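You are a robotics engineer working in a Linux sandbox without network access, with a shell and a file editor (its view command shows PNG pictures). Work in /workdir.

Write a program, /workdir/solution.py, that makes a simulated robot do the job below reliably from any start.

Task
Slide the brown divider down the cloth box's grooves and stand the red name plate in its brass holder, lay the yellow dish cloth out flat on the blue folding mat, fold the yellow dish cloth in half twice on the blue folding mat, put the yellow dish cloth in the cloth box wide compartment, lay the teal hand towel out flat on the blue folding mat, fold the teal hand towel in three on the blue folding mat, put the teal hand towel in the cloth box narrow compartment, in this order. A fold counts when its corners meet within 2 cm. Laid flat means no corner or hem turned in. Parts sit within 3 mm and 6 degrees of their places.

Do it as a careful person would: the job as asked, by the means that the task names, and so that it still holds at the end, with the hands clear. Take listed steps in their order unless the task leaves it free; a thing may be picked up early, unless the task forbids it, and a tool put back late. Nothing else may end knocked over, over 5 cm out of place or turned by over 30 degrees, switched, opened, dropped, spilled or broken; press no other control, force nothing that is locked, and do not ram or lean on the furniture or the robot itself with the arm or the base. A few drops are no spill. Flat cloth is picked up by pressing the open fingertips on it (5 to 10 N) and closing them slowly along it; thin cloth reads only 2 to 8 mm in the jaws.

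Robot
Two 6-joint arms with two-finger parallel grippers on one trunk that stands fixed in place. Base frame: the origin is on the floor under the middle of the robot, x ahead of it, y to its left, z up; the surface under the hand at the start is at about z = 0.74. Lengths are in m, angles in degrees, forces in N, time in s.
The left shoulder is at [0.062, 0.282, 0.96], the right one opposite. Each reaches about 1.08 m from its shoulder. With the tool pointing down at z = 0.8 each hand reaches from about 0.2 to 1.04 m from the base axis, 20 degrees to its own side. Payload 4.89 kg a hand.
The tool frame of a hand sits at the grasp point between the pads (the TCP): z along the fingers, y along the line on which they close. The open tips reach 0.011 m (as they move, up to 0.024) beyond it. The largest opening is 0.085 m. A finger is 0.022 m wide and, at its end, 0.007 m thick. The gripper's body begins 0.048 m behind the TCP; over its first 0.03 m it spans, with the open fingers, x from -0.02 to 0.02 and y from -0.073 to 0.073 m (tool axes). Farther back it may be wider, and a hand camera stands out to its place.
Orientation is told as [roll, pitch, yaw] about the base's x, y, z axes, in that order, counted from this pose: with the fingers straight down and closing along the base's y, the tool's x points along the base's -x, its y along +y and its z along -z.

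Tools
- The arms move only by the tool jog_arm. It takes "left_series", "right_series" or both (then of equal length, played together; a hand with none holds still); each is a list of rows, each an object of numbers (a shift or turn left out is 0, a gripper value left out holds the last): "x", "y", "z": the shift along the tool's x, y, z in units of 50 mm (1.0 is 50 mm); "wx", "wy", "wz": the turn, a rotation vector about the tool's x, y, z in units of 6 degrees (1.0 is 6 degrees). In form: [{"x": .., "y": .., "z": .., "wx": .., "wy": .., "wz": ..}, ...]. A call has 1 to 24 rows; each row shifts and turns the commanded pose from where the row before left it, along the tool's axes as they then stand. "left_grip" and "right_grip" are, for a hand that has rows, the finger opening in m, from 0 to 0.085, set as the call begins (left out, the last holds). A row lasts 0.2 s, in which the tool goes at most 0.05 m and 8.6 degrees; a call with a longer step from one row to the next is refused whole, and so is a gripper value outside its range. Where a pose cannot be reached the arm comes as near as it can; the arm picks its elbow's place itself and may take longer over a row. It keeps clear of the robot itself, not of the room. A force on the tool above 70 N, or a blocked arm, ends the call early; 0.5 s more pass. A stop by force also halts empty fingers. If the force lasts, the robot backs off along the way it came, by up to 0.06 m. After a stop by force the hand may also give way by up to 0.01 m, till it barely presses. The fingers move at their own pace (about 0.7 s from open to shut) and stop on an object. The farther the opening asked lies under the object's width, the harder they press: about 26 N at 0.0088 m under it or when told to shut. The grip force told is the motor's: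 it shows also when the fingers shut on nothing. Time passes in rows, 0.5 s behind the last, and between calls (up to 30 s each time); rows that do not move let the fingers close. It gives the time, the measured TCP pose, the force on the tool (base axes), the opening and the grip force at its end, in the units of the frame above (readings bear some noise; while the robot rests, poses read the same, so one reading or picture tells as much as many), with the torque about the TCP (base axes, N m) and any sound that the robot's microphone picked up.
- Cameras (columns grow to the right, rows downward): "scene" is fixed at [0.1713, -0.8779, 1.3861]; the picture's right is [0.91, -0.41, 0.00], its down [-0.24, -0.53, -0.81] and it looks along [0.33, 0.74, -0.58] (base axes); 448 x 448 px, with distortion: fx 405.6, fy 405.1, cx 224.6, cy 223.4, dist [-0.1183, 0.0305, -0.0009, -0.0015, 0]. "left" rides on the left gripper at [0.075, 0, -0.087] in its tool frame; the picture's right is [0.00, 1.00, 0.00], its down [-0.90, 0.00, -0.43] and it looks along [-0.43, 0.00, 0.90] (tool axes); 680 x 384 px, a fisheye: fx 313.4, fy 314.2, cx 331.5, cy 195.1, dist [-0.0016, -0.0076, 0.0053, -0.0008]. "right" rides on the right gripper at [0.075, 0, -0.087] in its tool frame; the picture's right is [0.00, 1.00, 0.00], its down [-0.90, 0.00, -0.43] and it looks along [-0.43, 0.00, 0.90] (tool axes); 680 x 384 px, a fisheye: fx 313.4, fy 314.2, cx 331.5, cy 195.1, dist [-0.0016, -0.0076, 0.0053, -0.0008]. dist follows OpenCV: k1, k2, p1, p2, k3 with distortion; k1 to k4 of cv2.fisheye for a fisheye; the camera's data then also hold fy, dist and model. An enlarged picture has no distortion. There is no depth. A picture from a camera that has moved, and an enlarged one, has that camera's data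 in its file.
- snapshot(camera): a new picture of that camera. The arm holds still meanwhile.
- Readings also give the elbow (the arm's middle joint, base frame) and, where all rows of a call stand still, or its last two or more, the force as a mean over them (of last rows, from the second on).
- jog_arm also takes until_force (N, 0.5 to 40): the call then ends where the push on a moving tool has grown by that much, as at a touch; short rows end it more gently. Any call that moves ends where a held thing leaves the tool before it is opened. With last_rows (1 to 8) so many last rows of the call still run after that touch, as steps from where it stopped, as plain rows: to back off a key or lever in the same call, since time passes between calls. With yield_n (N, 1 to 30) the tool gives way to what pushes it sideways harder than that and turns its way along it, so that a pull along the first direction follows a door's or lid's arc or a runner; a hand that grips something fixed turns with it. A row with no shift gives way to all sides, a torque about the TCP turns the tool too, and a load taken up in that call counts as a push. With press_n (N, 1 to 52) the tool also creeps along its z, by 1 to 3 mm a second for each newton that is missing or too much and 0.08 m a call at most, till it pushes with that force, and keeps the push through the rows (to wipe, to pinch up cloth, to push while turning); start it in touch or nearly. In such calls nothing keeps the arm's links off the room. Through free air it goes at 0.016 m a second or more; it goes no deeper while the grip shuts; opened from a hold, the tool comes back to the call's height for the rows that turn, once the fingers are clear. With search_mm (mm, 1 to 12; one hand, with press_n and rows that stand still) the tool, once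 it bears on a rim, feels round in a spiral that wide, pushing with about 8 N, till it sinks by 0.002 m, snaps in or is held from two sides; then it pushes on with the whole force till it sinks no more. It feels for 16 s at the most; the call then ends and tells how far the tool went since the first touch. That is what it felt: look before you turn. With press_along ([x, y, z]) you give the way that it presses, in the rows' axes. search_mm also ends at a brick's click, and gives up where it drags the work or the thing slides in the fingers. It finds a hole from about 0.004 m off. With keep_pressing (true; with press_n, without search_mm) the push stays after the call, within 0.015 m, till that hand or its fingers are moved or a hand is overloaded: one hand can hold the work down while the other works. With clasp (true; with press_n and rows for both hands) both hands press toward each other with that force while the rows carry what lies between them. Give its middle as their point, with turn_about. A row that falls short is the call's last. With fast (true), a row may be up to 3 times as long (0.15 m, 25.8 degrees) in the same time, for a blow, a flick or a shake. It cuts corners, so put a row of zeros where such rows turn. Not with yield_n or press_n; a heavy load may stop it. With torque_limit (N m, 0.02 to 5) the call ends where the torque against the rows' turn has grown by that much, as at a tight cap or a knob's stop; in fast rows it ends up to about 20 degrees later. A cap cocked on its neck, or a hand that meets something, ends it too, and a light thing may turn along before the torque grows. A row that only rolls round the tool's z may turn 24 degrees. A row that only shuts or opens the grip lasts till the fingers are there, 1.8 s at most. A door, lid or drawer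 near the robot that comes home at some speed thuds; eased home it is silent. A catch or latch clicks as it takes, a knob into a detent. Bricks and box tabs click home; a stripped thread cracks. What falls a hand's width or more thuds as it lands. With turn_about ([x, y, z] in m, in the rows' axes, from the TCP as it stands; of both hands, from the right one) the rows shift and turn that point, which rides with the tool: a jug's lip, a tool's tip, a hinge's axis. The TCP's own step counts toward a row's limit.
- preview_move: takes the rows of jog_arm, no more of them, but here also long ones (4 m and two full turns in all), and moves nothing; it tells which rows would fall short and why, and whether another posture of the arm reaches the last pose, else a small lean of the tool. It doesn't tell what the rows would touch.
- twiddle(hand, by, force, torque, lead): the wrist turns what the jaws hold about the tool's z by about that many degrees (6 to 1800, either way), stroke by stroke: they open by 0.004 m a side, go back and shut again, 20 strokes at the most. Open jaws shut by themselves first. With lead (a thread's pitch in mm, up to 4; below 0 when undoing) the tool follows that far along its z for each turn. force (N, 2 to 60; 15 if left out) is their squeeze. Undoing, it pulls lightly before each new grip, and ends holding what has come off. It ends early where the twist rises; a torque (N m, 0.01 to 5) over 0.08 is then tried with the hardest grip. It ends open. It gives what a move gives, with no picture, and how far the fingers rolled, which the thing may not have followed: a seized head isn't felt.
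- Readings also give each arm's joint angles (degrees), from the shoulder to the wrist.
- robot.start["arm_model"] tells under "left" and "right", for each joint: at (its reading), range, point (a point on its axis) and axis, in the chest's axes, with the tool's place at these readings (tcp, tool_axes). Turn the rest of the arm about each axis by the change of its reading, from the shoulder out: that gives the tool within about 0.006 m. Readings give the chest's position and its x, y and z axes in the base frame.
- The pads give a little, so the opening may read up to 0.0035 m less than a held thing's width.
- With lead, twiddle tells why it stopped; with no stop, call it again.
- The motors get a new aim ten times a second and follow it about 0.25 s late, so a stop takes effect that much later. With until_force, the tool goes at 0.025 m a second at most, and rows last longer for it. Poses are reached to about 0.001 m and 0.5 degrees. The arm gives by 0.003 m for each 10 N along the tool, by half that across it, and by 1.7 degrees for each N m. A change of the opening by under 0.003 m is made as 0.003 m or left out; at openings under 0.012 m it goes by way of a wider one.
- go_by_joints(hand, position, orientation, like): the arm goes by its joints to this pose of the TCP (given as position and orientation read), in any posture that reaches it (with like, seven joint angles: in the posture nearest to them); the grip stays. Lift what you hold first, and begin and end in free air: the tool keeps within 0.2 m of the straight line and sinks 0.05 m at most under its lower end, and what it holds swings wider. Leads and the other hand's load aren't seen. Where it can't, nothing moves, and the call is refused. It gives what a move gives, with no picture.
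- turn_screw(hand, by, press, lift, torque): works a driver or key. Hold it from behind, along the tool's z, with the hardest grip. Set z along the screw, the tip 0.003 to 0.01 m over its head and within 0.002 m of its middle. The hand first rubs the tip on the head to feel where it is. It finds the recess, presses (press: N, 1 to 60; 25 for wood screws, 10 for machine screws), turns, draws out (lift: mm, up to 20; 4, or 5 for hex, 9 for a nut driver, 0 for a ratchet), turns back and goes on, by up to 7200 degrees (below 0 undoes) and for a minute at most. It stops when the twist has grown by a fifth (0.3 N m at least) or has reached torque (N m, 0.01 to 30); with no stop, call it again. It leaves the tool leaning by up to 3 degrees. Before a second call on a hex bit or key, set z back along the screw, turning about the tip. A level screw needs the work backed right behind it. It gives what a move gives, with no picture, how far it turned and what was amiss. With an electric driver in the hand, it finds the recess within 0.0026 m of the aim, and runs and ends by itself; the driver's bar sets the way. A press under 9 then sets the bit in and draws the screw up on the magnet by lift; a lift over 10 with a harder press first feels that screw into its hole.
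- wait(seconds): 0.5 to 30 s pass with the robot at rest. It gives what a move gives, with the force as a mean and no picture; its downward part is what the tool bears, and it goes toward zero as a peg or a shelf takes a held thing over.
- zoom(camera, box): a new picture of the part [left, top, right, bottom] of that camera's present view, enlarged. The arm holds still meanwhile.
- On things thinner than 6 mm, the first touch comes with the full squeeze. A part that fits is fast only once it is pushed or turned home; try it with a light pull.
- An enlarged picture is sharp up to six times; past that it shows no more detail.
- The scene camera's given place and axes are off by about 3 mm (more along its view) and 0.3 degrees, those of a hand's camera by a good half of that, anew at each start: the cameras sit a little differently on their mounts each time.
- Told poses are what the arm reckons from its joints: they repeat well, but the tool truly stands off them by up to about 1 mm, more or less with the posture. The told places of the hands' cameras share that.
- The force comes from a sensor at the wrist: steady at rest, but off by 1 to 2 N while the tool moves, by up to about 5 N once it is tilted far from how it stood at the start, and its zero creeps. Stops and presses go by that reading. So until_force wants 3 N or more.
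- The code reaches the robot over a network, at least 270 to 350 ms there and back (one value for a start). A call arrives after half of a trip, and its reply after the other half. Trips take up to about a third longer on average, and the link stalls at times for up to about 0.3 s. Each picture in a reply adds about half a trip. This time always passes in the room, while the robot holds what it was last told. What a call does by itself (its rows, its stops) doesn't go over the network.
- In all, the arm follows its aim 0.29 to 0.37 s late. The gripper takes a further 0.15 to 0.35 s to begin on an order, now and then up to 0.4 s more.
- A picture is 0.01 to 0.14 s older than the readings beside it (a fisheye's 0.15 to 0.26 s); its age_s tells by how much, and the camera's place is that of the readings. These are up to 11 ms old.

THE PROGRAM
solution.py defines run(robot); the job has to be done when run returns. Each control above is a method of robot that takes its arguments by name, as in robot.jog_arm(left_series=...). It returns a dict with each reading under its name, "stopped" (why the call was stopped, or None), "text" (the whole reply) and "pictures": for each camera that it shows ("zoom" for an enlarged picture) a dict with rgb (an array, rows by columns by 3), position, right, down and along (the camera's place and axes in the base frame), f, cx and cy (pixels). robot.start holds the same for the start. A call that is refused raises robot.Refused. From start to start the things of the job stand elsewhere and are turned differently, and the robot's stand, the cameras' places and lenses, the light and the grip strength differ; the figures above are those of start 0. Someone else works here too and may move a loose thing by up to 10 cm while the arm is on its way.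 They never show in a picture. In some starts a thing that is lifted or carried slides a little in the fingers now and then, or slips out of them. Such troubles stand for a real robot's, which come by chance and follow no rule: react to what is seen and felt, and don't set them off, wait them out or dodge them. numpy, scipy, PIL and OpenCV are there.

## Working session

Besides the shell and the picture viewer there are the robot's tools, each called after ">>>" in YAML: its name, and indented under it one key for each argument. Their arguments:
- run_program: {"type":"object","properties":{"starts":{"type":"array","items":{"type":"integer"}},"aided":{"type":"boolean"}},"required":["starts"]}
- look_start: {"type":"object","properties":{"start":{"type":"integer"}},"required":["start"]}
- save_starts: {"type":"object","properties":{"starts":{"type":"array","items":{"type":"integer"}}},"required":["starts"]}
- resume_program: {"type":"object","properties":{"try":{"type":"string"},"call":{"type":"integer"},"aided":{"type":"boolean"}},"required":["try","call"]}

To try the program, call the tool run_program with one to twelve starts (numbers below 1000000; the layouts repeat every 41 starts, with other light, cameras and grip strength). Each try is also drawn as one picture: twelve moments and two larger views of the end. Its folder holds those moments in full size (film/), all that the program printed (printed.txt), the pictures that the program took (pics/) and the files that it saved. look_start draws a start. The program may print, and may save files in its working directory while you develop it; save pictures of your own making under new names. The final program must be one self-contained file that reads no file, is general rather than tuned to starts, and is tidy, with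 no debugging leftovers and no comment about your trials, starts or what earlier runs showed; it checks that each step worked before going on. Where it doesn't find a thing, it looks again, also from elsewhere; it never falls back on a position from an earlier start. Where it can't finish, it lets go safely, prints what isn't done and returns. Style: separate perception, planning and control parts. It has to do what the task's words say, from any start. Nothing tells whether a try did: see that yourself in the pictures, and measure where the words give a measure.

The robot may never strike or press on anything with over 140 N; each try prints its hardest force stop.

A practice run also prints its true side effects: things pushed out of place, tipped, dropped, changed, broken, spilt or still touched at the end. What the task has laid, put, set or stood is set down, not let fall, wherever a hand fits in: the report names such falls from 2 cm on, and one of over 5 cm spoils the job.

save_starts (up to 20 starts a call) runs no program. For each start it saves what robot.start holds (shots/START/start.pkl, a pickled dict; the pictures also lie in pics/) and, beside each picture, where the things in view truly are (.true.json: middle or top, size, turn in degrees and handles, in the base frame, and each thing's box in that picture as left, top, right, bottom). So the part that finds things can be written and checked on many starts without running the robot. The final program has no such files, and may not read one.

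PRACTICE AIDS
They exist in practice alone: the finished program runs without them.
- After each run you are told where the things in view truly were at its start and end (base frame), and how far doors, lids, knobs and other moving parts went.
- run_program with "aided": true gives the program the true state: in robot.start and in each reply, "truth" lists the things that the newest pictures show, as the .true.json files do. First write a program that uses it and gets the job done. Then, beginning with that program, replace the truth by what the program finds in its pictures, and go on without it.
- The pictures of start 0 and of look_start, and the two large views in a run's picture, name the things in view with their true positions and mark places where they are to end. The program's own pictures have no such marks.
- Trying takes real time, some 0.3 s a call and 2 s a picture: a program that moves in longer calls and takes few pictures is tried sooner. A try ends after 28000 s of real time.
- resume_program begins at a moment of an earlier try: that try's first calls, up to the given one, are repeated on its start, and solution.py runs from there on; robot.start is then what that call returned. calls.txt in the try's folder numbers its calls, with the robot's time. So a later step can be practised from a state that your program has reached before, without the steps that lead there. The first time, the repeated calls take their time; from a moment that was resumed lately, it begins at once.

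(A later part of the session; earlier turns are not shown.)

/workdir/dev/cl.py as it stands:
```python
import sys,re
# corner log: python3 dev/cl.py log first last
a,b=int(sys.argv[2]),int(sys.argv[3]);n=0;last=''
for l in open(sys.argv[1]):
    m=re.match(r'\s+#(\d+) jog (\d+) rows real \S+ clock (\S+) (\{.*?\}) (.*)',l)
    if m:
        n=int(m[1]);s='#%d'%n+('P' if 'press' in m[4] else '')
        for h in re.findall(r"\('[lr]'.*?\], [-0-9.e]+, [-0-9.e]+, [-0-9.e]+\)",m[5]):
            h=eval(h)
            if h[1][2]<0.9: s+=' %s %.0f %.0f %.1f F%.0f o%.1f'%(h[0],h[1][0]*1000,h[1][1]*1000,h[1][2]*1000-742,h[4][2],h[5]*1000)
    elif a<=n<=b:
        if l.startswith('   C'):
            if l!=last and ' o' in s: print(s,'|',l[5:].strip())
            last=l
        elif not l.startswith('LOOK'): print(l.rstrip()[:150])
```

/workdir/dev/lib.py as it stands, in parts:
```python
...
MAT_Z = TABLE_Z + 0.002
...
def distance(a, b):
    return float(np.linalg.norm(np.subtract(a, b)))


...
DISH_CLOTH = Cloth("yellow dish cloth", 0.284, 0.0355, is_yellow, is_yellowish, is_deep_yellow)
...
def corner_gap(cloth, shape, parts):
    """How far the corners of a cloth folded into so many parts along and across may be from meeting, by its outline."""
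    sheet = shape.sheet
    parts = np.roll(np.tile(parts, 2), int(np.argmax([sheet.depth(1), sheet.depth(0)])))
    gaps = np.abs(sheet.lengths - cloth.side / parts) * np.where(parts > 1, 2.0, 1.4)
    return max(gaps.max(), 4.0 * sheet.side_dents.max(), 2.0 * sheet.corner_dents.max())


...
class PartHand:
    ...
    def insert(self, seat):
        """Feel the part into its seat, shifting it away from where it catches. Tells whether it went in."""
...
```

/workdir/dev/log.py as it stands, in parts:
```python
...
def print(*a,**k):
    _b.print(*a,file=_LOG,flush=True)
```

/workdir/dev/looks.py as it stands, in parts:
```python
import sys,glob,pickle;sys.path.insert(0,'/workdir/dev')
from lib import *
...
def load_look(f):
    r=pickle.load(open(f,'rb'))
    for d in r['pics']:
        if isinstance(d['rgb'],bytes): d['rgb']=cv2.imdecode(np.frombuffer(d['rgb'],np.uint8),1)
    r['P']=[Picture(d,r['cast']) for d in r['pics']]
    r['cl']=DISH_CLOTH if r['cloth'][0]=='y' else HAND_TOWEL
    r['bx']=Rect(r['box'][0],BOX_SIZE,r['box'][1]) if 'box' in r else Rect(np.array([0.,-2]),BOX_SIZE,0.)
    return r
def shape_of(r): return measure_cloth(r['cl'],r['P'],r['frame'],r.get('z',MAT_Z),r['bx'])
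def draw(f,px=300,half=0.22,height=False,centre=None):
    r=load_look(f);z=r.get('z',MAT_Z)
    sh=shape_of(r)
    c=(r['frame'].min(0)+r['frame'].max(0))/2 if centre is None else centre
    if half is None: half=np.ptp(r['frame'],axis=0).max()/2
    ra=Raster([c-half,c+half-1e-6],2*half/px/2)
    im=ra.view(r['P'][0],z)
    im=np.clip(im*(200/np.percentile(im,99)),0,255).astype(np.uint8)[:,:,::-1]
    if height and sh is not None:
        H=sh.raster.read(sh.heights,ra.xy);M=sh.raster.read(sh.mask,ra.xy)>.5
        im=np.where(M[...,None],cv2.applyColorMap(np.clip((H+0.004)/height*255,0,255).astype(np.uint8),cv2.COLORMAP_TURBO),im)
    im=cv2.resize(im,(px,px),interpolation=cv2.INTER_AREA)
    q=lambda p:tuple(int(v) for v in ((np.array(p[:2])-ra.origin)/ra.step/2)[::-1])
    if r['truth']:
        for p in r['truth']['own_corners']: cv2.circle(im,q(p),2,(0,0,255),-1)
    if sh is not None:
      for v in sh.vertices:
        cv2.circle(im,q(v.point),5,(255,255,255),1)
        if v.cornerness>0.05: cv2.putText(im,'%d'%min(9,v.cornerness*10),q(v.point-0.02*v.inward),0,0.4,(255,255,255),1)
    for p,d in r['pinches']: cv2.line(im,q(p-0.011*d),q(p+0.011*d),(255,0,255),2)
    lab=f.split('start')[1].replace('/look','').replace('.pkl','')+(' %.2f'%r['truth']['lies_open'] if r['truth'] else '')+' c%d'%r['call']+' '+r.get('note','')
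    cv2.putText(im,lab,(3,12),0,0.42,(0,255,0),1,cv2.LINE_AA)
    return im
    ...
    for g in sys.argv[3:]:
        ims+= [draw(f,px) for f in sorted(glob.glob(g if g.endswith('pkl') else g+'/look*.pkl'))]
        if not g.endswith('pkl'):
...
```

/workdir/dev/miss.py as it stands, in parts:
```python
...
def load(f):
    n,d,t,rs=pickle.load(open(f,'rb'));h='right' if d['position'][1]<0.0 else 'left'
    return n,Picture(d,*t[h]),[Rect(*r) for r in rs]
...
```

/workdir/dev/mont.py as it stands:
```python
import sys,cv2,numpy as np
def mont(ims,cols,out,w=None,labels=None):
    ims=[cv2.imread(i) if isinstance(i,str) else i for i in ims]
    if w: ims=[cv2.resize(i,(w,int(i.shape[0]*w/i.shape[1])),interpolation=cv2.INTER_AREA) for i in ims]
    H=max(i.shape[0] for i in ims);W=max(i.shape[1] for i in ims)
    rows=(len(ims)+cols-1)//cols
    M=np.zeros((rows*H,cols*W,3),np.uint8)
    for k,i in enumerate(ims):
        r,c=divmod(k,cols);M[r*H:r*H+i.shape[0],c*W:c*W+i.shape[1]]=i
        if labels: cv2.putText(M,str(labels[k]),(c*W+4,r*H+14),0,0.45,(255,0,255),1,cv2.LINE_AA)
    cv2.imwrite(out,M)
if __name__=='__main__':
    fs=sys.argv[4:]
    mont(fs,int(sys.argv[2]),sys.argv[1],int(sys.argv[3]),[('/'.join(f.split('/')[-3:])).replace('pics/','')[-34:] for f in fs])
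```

```bash
cd /workdir; cat > dev/f1s.py <<'E'
import sys,glob,pickle,re;sys.path.insert(0,'/workdir/dev')
from looks import *
from multiprocessing import Pool
def one(a):
    f,g=a
    r=load_look(f);q=load_look(g)
    h=shape_of(r);sh=shape_of(q)
    if not q['truth'] or not r['truth'] or sh is None or h is None or len(r['pinches'])<2: return None
    c=np.array(r['truth']['own_corners']);P=r['pinches'][-2:]
    if abs(P[0][1][0])<0.7: return None
    P=sorted(P,key=lambda p:p[0][0])
    ks=[int(np.argmin([distance(p[0],x[:2]) for x in c])) for p in P]
    ko=sorted(set(range(4))-set(ks),key=lambda k:c[k,0])
    c2=np.array(q['truth']['own_corners'])
    return '%-16s %-28s zpinched %2.0f %2.0f zother %2.0f %2.0f | Hgap%3.0f d %2.0f %2.0f ztop %2.0f %2.0f'%(f[5:].replace('/look_','_').replace('.pkl',''),r['note'].replace('LOOSE ','')[:28],*(1000*(c[ks+ko,2]-MAT_Z)),1000*corner_gap(DISH_CLOTH,sh,(1,2)),*[1000*distance(c2[a],c2[b]) for a,b in zip(ks,ko)],*(1000*(c2[ks,2]-MAT_Z)))+' ids%s'%ks
J=[]
for d in sys.argv[1:]:
    fs=sorted(glob.glob(d+'/look*.pkl'))
    for k,f in enumerate(fs[:-1]):
        r=pickle.load(open(f,'rb'))
        if r['cloth'][0]=='y' and 'FLIP' in r.get('note','') and '/' in r['note'] and 'NOPATH' not in r['note']: J.append((f,fs[k+1]))
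with Pool(2) as P:
    for o in P.imap(one,J):
        if o: print(o)
E
time python3 dev/f1s.py runs/06[5-9]* runs/07[0-7]*
```

```text
068_start0_03    FLIP l4.4/r3.7 l1.5/r1.5     zpinched  3  8 zother  1  3 | Hgap 11 d  3  8 ztop  3  7 ids[0, 3]
068_start11_06   FLIP l1.9/r6.7 l1.6/r4.5     zpinched  2  4 zother 13  2 | Hgap 26 d 20 10 ztop 15  3 ids[2, 1]
068_start17_02   FLIP l2.9/r2.9 l1.6/r1.6     zpinched  6  1 zother  7  1 | Hgap  6 d  5  6 ztop  6  7 ids[0, 1]
068_start2_08    FLIP l2.9/r2.3 l1.6/r4.0     zpinched  3  7 zother  7  1 | Hgap 32 d  9 25 ztop  7  3 ids[0, 3]
068_start4_09    FLIP l2.9/r1.9 l1.6/r2.9     zpinched  6 12 zother  5  2 | Hgap  9 d  5 15 ztop  7  3 ids[2, 1]
068_start7_03    FLIP l2.9/r2.4 l1.6/r1.6     zpinched  1  1 zother 12  9 | Hgap  7 d  5  8 ztop 11 10 ids[0, 1]
070_start7_00    FLIP l2.9/r2.4 r1.9          zpinched 11  1 zother 11  1 | Hgap 31 d 24 36 ztop 12 10 ids[0, 1]
072_start0_02    FLIP l4.4/r3.0 l1.9/r1.5     zpinched  1  1 zother  2  1 | Hgap 11 d 16  6 ztop 15  3 ids[3, 0]
072_start22_02   FLIP l2.8/r2.4 l1.6/r1.6     zpinched  6  1 zother  7  1 | Hgap  8 d  8  5 ztop  6  5 ids[0, 1]
072_start58_02   FLIP l4.4/r3.9 l1.6/r1.6     zpinched  5  1 zother  8  1 | Hgap  9 d  8  8 ztop  7  6 ids[0, 1]
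072_start63_02   FLIP l2.4/r0.0 !PINCH        zpinched  6  5 zother  8  1 | Hgap289 d 281 255 ztop  5  1 ids[0, 1]
074_start17_02   FLIP l3.1/r2.3 l1.6/r1.6     zpinched  5  2 zother  7  3 | Hgap 11 d  7  5 ztop  3  5 ids[0, 1]
074_start3_04    FLIP l2.5/r2.8 l1.7/r1.7     zpinched  1  3 zother  8  7 | Hgap  8 d  6  8 ztop  8  7 ids[2, 1]
074_start48_03   FLIP l2.7/r4.6 l1.5/r2.7     zpinched  6 10 zother  6  1 | Hgap 29 d 11 15 ztop 11 12 ids[2, 3]
074_start63_02   FLIP l2.4/r4.8 l1.6/r1.6     zpinched  5  1 zother  7  1 | Hgap  6 d 11  7 ztop 12  7 ids[0, 1]
075_start17_02   FLIP l3.6/r4.4 l1.6/r2.3     zpinched  7  1 zother  7  1 | Hgap 16 d  7 16 ztop  3  4 ids[0, 1]
075_start30_02   FLIP l4.4/r2.7 l3.2/r5.2     zpinched  1  5 zother  1  9 | Hgap 27 d 39 13 ztop 16 13 ids[1, 0]
075_start30_14   FLIP l3.6/r4.4 l1.6/r2.0     zpinched  4 12 zother 11  1 | Hgap 18 d  7 15 ztop  6  1 ids[2, 3]
075_start31_17   FLIP l4.0/r2.9 l1.4/r1.4     zpinched  9  1 zother  7  1 | Hgap 12 d  3  5 ztop  4  3 ids[3, 0]
075_start33_06   FLIP l11.7/r3.9 l3.9/r2.0    zpinched  1  1 zother  1  1 | Hgap 13 d  4 11 ztop  3 11 ids[2, 3]
075_start35_05   FLIP l3.1/r2.7 l2.7/r1.7     zpinched  8  8 zother  1  9 | Hgap 39 d 23  7 ztop  1  4 ids[1, 2]
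075_start35_16   FLIP l2.7/r2.7 l1.7/r1.7     zpinched  3  2 zother  2 11 | Hgap 10 d  8  5 ztop  4  8 ids[1, 2]
075_start36_06   FLIP l2.8/r7.6 l1.6/r2.0     zpinched  6  5 zother  3 13 | Hgap  9 d  8  9 ztop  4 14 ids[3, 0]
075_start37_03   FLIP l2.4/r2.4 l1.6/r1.6     zpinched 13  3 zother  1  8 | Hgap  9 d 15  4 ztop 10  4 ids[3, 2]
075_start37_15   FLIP l2.4/r3.2 l1.6/r1.6     zpinched  6  1 zother 11 10 | Hgap  8 d  7  8 ztop 13 17 ids[3, 2]
075_start38_12   FLIP l3.2/r4.1 l2.0/r1.5     zpinched  2  4 zother  7  1 | Hgap  9 d  4  8 ztop  5  8 ids[2, 1]
075_start39_14   FLIP l2.4/r2.0 l2.4/r1.5     zpinched  5  1 zother  4  4 | Hgap 35 d 19 10 ztop 20 14 ids[1, 0]
075_start40_06   FLIP l3.3/r9.2 l1.5/r1.5     zpinched  3  1 zother  1  6 | Hgap 11 d 11  6 ztop 10 10 ids[1, 2]
076_start17_02   PRE FLIP l2.9/r3.9 l1.6/r8.1 zpinched 11  1 zother  2  8 | Hgap 19 d 11 21 ztop  1 12 ids[0, 1]
076_start19_06   PRE FLIP l3.2/r4.1 l8.0/r1.5 zpinched  3  1 zother  1  1 | Hgap  9 d  8 23 ztop  3  2 ids[0, 3]
076_start3_02    PRE FLIP l2.5/r3.6 l1.7/r1.7 zpinched 11  5 zother  8 15 | Hgap  8 d 13  7 ztop  8 13 ids[0, 1]
076_start3_08    PRE FLIP l2.8/r2.5 l2.0/r2.0 zpinched  1  1 zother  9  1 | Hgap 20 d 13 14 ztop 16 14 ids[0, 3]
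076_start33_05   PRE FLIP l3.1/r2.3 l2.3/r2.0 zpinched  5 12 zother  1  1 | Hgap 12 d 12 20 ztop 11 21 ids[1, 2]
076_start35_03   PRE FLIP l2.7/r2.7 l1.7/r1.7 zpinched  1  5 zother  5  1 | Hgap 14 d  6 18 ztop  9  9 ids[1, 0]
076_start36_05   PRE FLIP l2.4/r3.6 l1.6/r1.6 zpinched  2  4 zother  1  6 | Hgap  8 d  4  4 ztop  5  4 ids[0, 3]
076_start37_03   PRE FLIP l2.8/r2.8 l1.6/r1.6 zpinched 14  6 zother  1  6 | Hgap  9 d  4  5 ztop  4  2 ids[3, 2]
076_start39_03   PRE FLIP l2.7/r2.4 l1.5/r4.4 zpinched  6  5 zother 15  3 | Hgap  7 d  9  5 ztop 12  6 ids[2, 1]
076_start6_03    PRE FLIP l3.2/r3.6 l1.6/r2.3 zpinched 13  4 zother  4  7 | Hgap 15 d 18 12 ztop  7  3 ids[3, 2]
076_start6_10    PRE FLIP l2.9/r2.3 l2.0/r2.0 zpinched 10  1 zother  6 12 | Hgap 10 d  4 22 ztop  9 23 ids[3, 2]
077_start17_02   FLIP l3.6/r3.1 l1.6/r3.1     zpinched  3  9 zother  2  7 | Hgap 30 d 10 11 ztop  8  3 ids[0, 1]
077_start22_02   FLIP l2.4/r2.8 l1.6/r1.6     zpinched 10  1 zother  4  1 | Hgap  8 d  7  6 ztop  2  7 ids[0, 1]
077_start35_02   FLIP l2.7/r4.8 l1.7/r6.5     zpinched  1  4 zother  1  9 | Hgap 28 d  8 11 ztop  5 12 ids[2, 1]
077_start36_09   FLIP l8.0/r3.6 l2.4/r2.4     zpinched  9  1 zother  5  1 | Hgap 23 d 19 16 ztop 16 16 ids[3, 2]
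077_start37_04   FLIP l10.0/r2.8 l1.6/r1.6    zpinched 11  5 zother  1  7 | Hgap  5 d 11  9 ztop 11  5 ids[3, 2]
077_start39_03   FLIP l2.4/r2.4 l1.5/r1.5     zpinched  1  6 zother  9  8 | Hgap  7 d  5  5 ztop 10  7 ids[2, 1]
077_start48_03   FLIP l4.2/r3.4 l1.5/r1.5     zpinched  1  1 zother  8  1 | Hgap 14 d 11  5 ztop 16  6 ids[3, 0]
077_start48_08   FLIP l4.6/r3.4 l1.5/r1.9     zpinched  1  4 zother  1  6 | Hgap  9 d  8  4 ztop  9  3 ids[1, 2]
077_start58_02   FLIP l4.4/r2.3 l1.6/r1.6     zpinched 10  1 zother  4  1 | Hgap  4 d  8  5 ztop  8  6 ids[0, 1]
077_start63_02   FLIP l2.4/r3.2 l1.6/r1.6     zpinched 12  2 zother  9  1 | Hgap  9 d  6  6 ztop  5  5 ids[0, 1]
real	0m37.894s
user	1m9.939s
sys	0m3.821s
```

```bash
cd /workdir; for s in 35:104:128 63:104:128; do IFS=: read a b c <<< "$s"; python3 dev/cl.py runs/077_start$a/log.txt $b $c; done; grep -E "^ +#(11[0-9]|12[0-6]) " runs/077_start35/log.txt | cut -c1-190; python3 dev/cl.py runs/077_start36/log.txt 240 264;python3 dev/cl.py runs/077_start22/log.txt 122 132;  grep -A1 -E "^ +#(12[4-7]) " runs/077_start22/log.txt | cut -c1-190
```

```text
#107 l 401 62 7.0 F1 o46.9 | 671,100,7 662,105,12 384,112,5 386,105,1
#109P l 401 62 -1.8 F9 o47.3 | 671,100,7 662,105,12 384,112,6 386,105,1
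#110P l 406 62 -0.3 F10 o38.8 | 671,100,7 662,105,12 386,111,7 386,104,2
#111P l 410 62 0.4 F8 o29.6 | 671,100,7 662,105,12 386,108,9 389,102,3
#112P l 414 61 1.0 F6 o19.7 | 671,100,7 662,106,11 394,108,11 396,101,7
#113P l 418 62 1.6 F5 o10.9 | 671,100,7 662,105,12 409,109,19 406,101,11
#114 l 419 62 1.7 F4 o6.1 | 671,100,7 662,105,12 408,109,15 408,102,6
NOTE l6.1
#115 l 498 62 67.8 F0 o5.1 | 671,100,7 662,105,12 490,111,78 488,103,73
#116 l 636 63 9.1 F2 o5.1 | 671,100,6 666,108,6 627,111,20 626,104,13
#117 l 636 63 7.8 F0 o30.3 | 671,100,6 666,109,4 642,111,28 639,104,27
#118 l 650 64 7.1 F1 o46.2 | 672,100,6 666,109,3 651,108,31 648,103,29
#120 l 650 64 7.2 F1 o13.3 | 672,100,5 666,109,4 666,110,20 653,103,27
#121 l 650 64 7.2 F0 o2.4 | 671,100,6 666,109,4 664,107,25 650,103,28
NOTE l2.4
#122 l 660 63 18.2 F1 o2.4 | 671,100,6 665,107,9 671,110,32 667,103,37
#123 l 660 63 18.2 F1 o15.6 | 672,100,6 665,108,2 674,112,22 668,107,25
#124 l 678 63 30.2 F1 o15.6 | 672,100,4 665,108,2 674,111,23 670,106,22
RISE [7, 7, 4, 4] peak [9, 8, 5, 6] gap [9, 294, 102]
NOTE FLIP
#110P l 644 64 -0.9 F1 o46.8 | 371,113,5 654,117,6 655,113,1 369,107,4
#113P l 635 63 0.5 F6 o30.4 | 371,113,5 654,114,10 655,111,1 369,107,4
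#114P l 631 63 1.0 F7 o20.8 | 371,113,5 654,111,9 652,108,1 369,107,4
#115P l 625 63 1.3 F5 o12.8 | 371,112,5 644,109,19 642,109,4 369,107,4
#116 l 625 63 1.6 F6 o6.4 | 371,113,5 644,109,16 639,108,1 369,107,4
NOTE l6.4
#117 l 544 63 69.0 F0 o4.8 | 371,112,5 569,104,76 564,102,63 369,107,4
#118 l 404 60 8.8 F2 o4.8 | 371,112,4 423,105,23 421,105,9 369,107,4
#119 l 404 60 8.7 F1 o30.0 | 371,112,5 382,110,31 405,108,27 369,107,4
#120 l 390 60 7.1 F0 o46.0 | 370,112,2 369,111,11 388,109,23 368,107,2
#122 l 390 60 7.0 F0 o12.8 | 370,112,3 370,110,15 389,108,24 368,107,3
#123 l 390 60 7.0 F0 o2.4 | 370,112,3 374,108,16 386,110,21 368,107,3
NOTE l2.4
#124 l 379 59 19.2 F-1 o2.4 | 371,112,3 367,110,23 374,110,28 368,107,3
#125 l 379 59 19.2 F-1 o15.6 | 370,112,2 364,111,11 371,110,20 368,107,2
#126 l 361 59 31.1 F-1 o15.6 | 370,112,1 363,112,4 369,111,14 368,107,1
  #110 jog 1 rows real 7.4 clock 220.5 {'left_grip': 0.0385, 'press_n': 5.0} ('l', [0.406, 0.0622, 0.7417], 89.4, [-2.4, 0.0], [-0.3, 2.7, 9.6], 0.0388, 0.7, -0.13)  
  #111 jog 1 rows real 6.5 clock 222.2 {'left_grip': 0.03, 'press_n': 5.0} ('l', [0.41, 0.0616, 0.7424], 89.4, [-2.8, 0.0], [0.2, 2.3, 8.0], 0.0296, 1.7, -0.03)  
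  #112 jog 2 rows real 7.5 clock 224.1 {'left_grip': 0.0215, 'press_n': 5.0} ('l', [0.4137, 0.0611, 0.743], 89.3, [-3.2, 0.1], [-1.7, 1.1, 5.9], 0.0197, 0.2, -0.25)  
  #113 jog 2 rows real 8.0 clock 226.0 {'left_grip': 0.012999999999999998, 'press_n': 5.0} ('l', [0.4184, 0.0622, 0.7436], 89.3, [-4.0, -0.1], [-3.2, -0.5, 5.1], 0.0109, 3.1, -0.1)  
  #114 jog 1 rows real 25.1 clock 231.9 {'left_grip': 0.0} ('l', [0.4188, 0.0624, 0.7437], 89.3, [-4.0, -0.1], [-1.7, 1.0, 4.2], 0.0061, 11.0, -0.08)  
  #115 jog 4 rows real 5.2 clock 233.6 {} ('l', [0.4982, 0.0624, 0.8098], 89.4, [-0.1, -0.2], [-0.3, 0.8, 0.3], 0.0051, 25.2, -0.14)  
  #116 jog 6 rows real 7.7 clock 235.7 {} ('l', [0.6358, 0.063, 0.7511], 89.4, [0.4, 0.2], [-1.5, 1.6, 2.3], 0.0051, 24.6, -0.22)  
  #117 jog 1 rows real 5.1 clock 237.2 {'left_grip': 0.03} ('l', [0.6358, 0.0632, 0.7498], 89.4, [0.4, 0.2], [-0.2, 1.2, 0.5], 0.0303, 0.0, -0.18)  
  #118 jog 2 rows real 4.7 clock 239.1 {'left_grip': 0.046} ('l', [0.6504, 0.0635, 0.7491], 89.4, [0.4, 0.2], [-0.7, 0.9, 0.9], 0.0462, 0.0, -0.15)  
  #119 jog 1 rows real 1.9 clock 240.6 {'left_grip': 0.0295} ('l', [0.6504, 0.0635, 0.7491], 89.4, [0.4, 0.2], [-0.4, 1.0, 0.2], 0.0292, 0.1, -0.17)  
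  #120 jog 1 rows real 12.5 clock 246.5 {'left_grip': 0.013} ('l', [0.6504, 0.0635, 0.7492], 89.4, [0.4, 0.2], [-0.7, 0.9, 0.6], 0.0133, 0.0, -0.16)  
  #121 jog 1 rows real 5.9 clock 248.4 {'left_grip': 0.0} ('l', [0.6504, 0.0635, 0.7492], 89.4, [0.4, 0.2], [-0.7, 0.8, 0.5], 0.0024, 25.3, -0.14)  
  #122 jog 11 rows real 12.5 clock 251.6 {} ('l', [0.6605, 0.0626, 0.7602], 89.4, [24.8, 0.1], [1.8, -0.3, 1.2], 0.0024, 24.8, -0.02)  
  #123 jog 1 rows real 3.8 clock 253.0 {'left_grip': 0.015399999999999999} ('l', [0.6604, 0.0627, 0.7602], 89.4, [24.8, 0.1], [2.1, -0.1, 1.3], 0.0156, 0.2, -0.04)  
  #124 jog 2 rows real 3.2 clock 254.3 {'left_grip': 0.015399999999999999} ('l', [0.6782, 0.0634, 0.7722], 89.4, [24.8, 0.1], [1.8, 0.0, 0.8], 0.0156, 0.1, -0.04)  
  #125 jog 15 rows real 4.1 clock 259.1 {} ('l', [0.3188, 0.2669, 1.0005], 0.2, [0.2, -0.2], [-0.9, 0.6, 0.5], 0.0156, 0.1, -0.08) ('r', [0.5586, -0.0351, 1.1399], 0.1, [9.0, -0.1], [-0.1, 0
#243 r 486 -37 7.5 F0 o47.2 | 476,5,1 748,2,1 753,6,16 483,15,16
#244P r 486 -38 -0.5 F1 o47.2 | 475,5,1 748,2,1 753,6,16 484,10,19
#246P r 490 -37 -0.4 F9 o39.6 | 475,5,1 748,2,1 753,6,16 483,14,15
#247P r 496 -36 0.9 F8 o30.4 | 475,4,1 748,2,1 753,6,16 485,14,16
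#248P r 502 -37 1.3 F5 o20.4 | 477,-1,6 748,2,1 753,6,16 484,11,14
#249P r 505 -37 2.0 F5 o12.4 | 487,-4,6 748,2,1 753,6,16 487,9,19
#250 r 505 -37 2.2 F7 o6.4 | 490,-3,4 748,2,1 753,6,16 489,9,17
NOTE r6.4
#251 r 583 -39 70.5 F-0 o6.0 | 567,-13,69 748,2,1 753,5,16 568,10,81
#252 r 721 -42 18.7 F0 o6.0 | 705,-18,18 749,2,1 756,4,15 707,7,32
#253 r 721 -42 18.4 F0 o30.0 | 720,-10,38 749,2,1 756,4,15 726,12,32
#254 r 735 -42 17.5 F0 o46.0 | 727,-12,38 749,2,1 756,4,14 728,9,34
#255 r 735 -42 17.5 F0 o30.0 | 731,-13,38 749,2,1 756,4,14 729,8,34
#256 r 735 -42 17.5 F0 o13.2 | 744,-13,33 750,2,1 757,4,14 736,5,35
#257 r 735 -42 17.5 F0 o2.0 | 741,-11,30 751,2,1 756,5,15 735,7,30
NOTE r2.0
#258 r 744 -42 28.4 F0 o2.0 | 750,-8,38 751,2,1 758,5,8 753,0,9
#259 r 744 -42 28.7 F0 o14.8 | 751,-5,29 752,2,1 758,5,10 750,12,12
#122 l 382 65 18.9 F-1 o3.2 | 378,121,2 390,108,44 388,113,29 370,110,1
#123 l 382 64 19.1 F-0 o16.4 | 378,121,1 370,117,45 379,117,26 370,110,1
#124 l 364 65 30.7 F-1 o16.4 | 378,121,1 364,119,38 371,118,21 370,110,1
RISE [32, 4, 3, 0] peak [44, 17, 14, 4] gap [196, 93, 196]
NOTE UNFOLD
  #124 jog 2 rows real 3.6 clock 247.4 {'left_grip': 0.0162} ('l', [0.3642, 0.0647, 0.7727], -89.9, [-25.0, -0.0], [0.2, 0.5, -1.4], 0.0164, 0.1, -0.03)  
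   C 378,121,1 364,119,38 371,118,21 370,110,1
  #125 jog 15 rows real 6.7 clock 251.3 {} ('l', [0.3136, 0.2678, 0.9989], 0.1, [-0.2, 0.4], [0.1, -0.2, 0.3], 0.0164, 0.1, 0.03) ('r', [0.5547, -0.032, 1.1377], 0.0, [8.8, 0.3], [-0.3, 0.6,
   C 378,121,1 327,114,7 362,116,19 370,110,1
  #127 jog 9 rows real 3.0 clock 255.4 {} ('l', [0.4623, 0.0477, 0.9057], -0.1, [11.0, -0.3], [-0.1, -0.7, 1.6], 0.0164, 0.1, 0.09) ('r', [0.316, -0.332, 0.9993], 0.0, [-0.0, -0.0], [0.0, -0
   C 378,121,1 327,114,7 362,116,19 370,110,1
```

```bash
cd /workdir; cat dev/shotm.py; ls runs/077_start{17,22,35,36,48,63}/shot*; python3 - <<'E'
import cv2,glob,sys,numpy as np
sys.path.insert(0,'/workdir/dev')
from mont import mont
ims=[]
for s in (17,22,35,36,48,63):
    for f in sorted(glob.glob(f'/workdir/runs/077_start{s}/shot*'))[:3]:
        im=cv2.imread(f);im=cv2.resize(im,(480,300));cv2.putText(im,f[-22:],(3,14),0,0.5,(0,255,0));ims.append(im)
mont(ims,4,'/tmp/m.png')
E
```

```text
import cv2,glob,sys,numpy as np
sys.path.insert(0,'/workdir/dev')
from mont import mont
cols,px=int(sys.argv[1]),int(sys.argv[2]);ims=[]
for d in sys.argv[3:]:
    for f in sorted(glob.glob(d if d.endswith('jpg') else d+'/shot*.jpg')):
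        im=cv2.resize(cv2.imread(f),(px,px),interpolation=cv2.INTER_AREA);cv2.putText(im,f.split('start')[1].replace('/shot',' c')[:-4],(3,14),0,0.5,(0,0,255),1,cv2.LINE_AA);ims.append(im)
mont(ims,cols,'/tmp/m.png')
runs/077_start17/shot108.jpg
runs/077_start17/shot135.jpg
runs/077_start22/shot106.jpg
runs/077_start22/shot150.jpg
runs/077_start22/shot205.jpg
runs/077_start35/shot106.jpg
runs/077_start35/shot133.jpg
runs/077_start35/shot149.jpg
runs/077_start35/shot202.jpg
runs/077_start36/shot242.jpg
runs/077_start36/shot269.jpg
runs/077_start36/shot286.jpg
runs/077_start48/shot118.jpg
runs/077_start48/shot144.jpg
runs/077_start48/shot252.jpg
runs/077_start48/shot279.jpg
runs/077_start48/shot311.jpg
runs/077_start63/shot107.jpg
runs/077_start63/shot135.jpg
runs/077_start63/shot165.jpg
```

View /tmp/m.png

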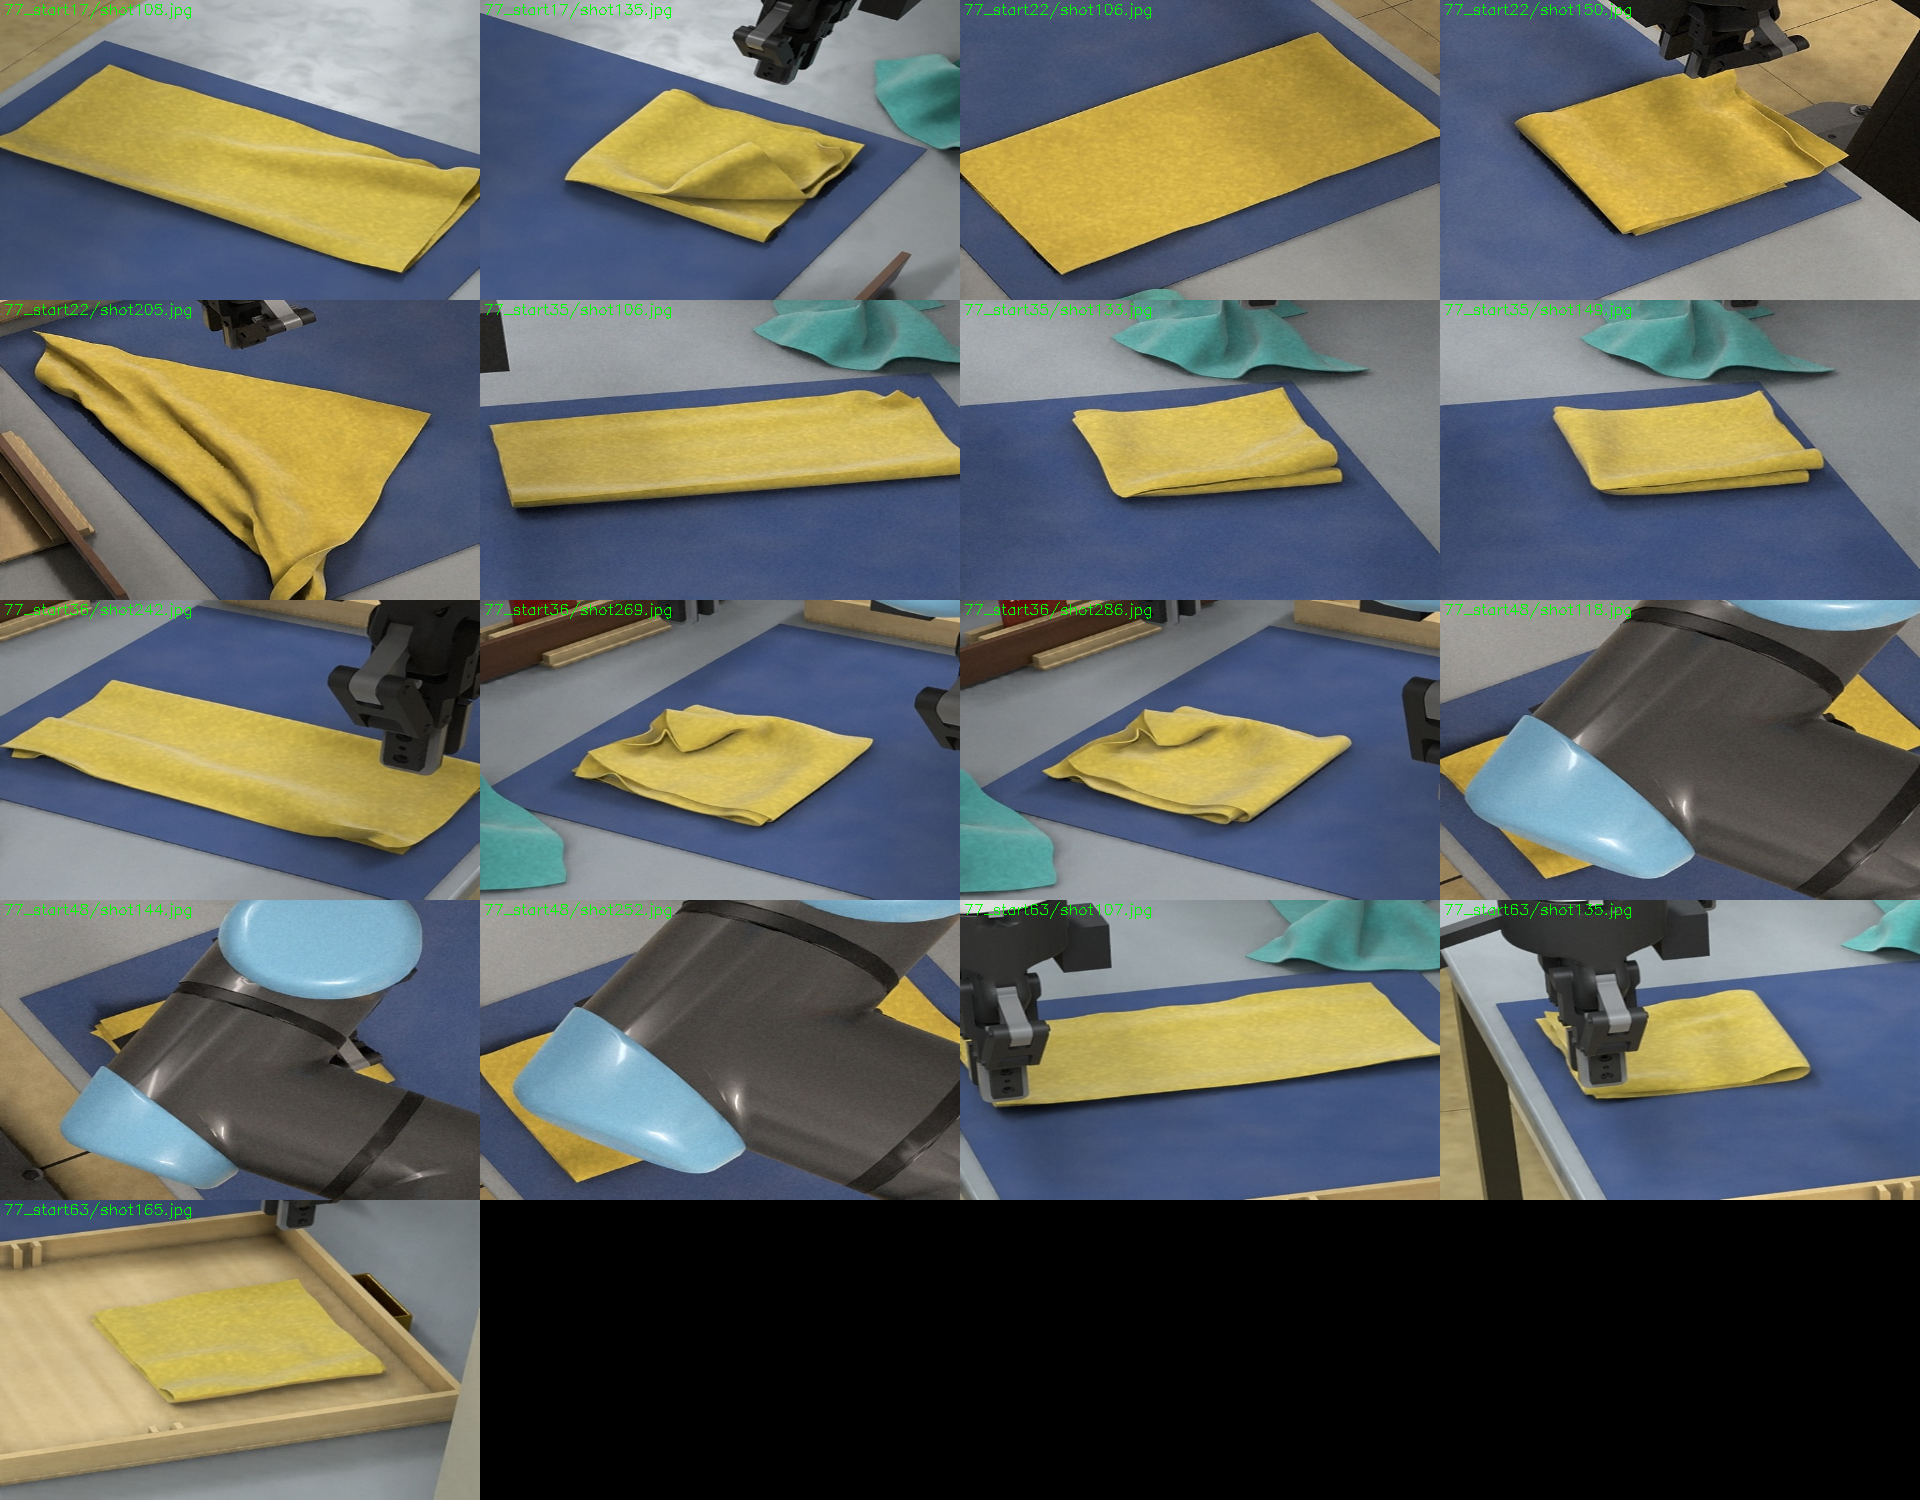

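```bash
cd /workdir; python3 dev/looks.py 10 192 runs/077_start23 runs/077_start6 runs/077_start3; cat runs/077_start23/printed.txt | tail -3
```

```text
FAILED 
```

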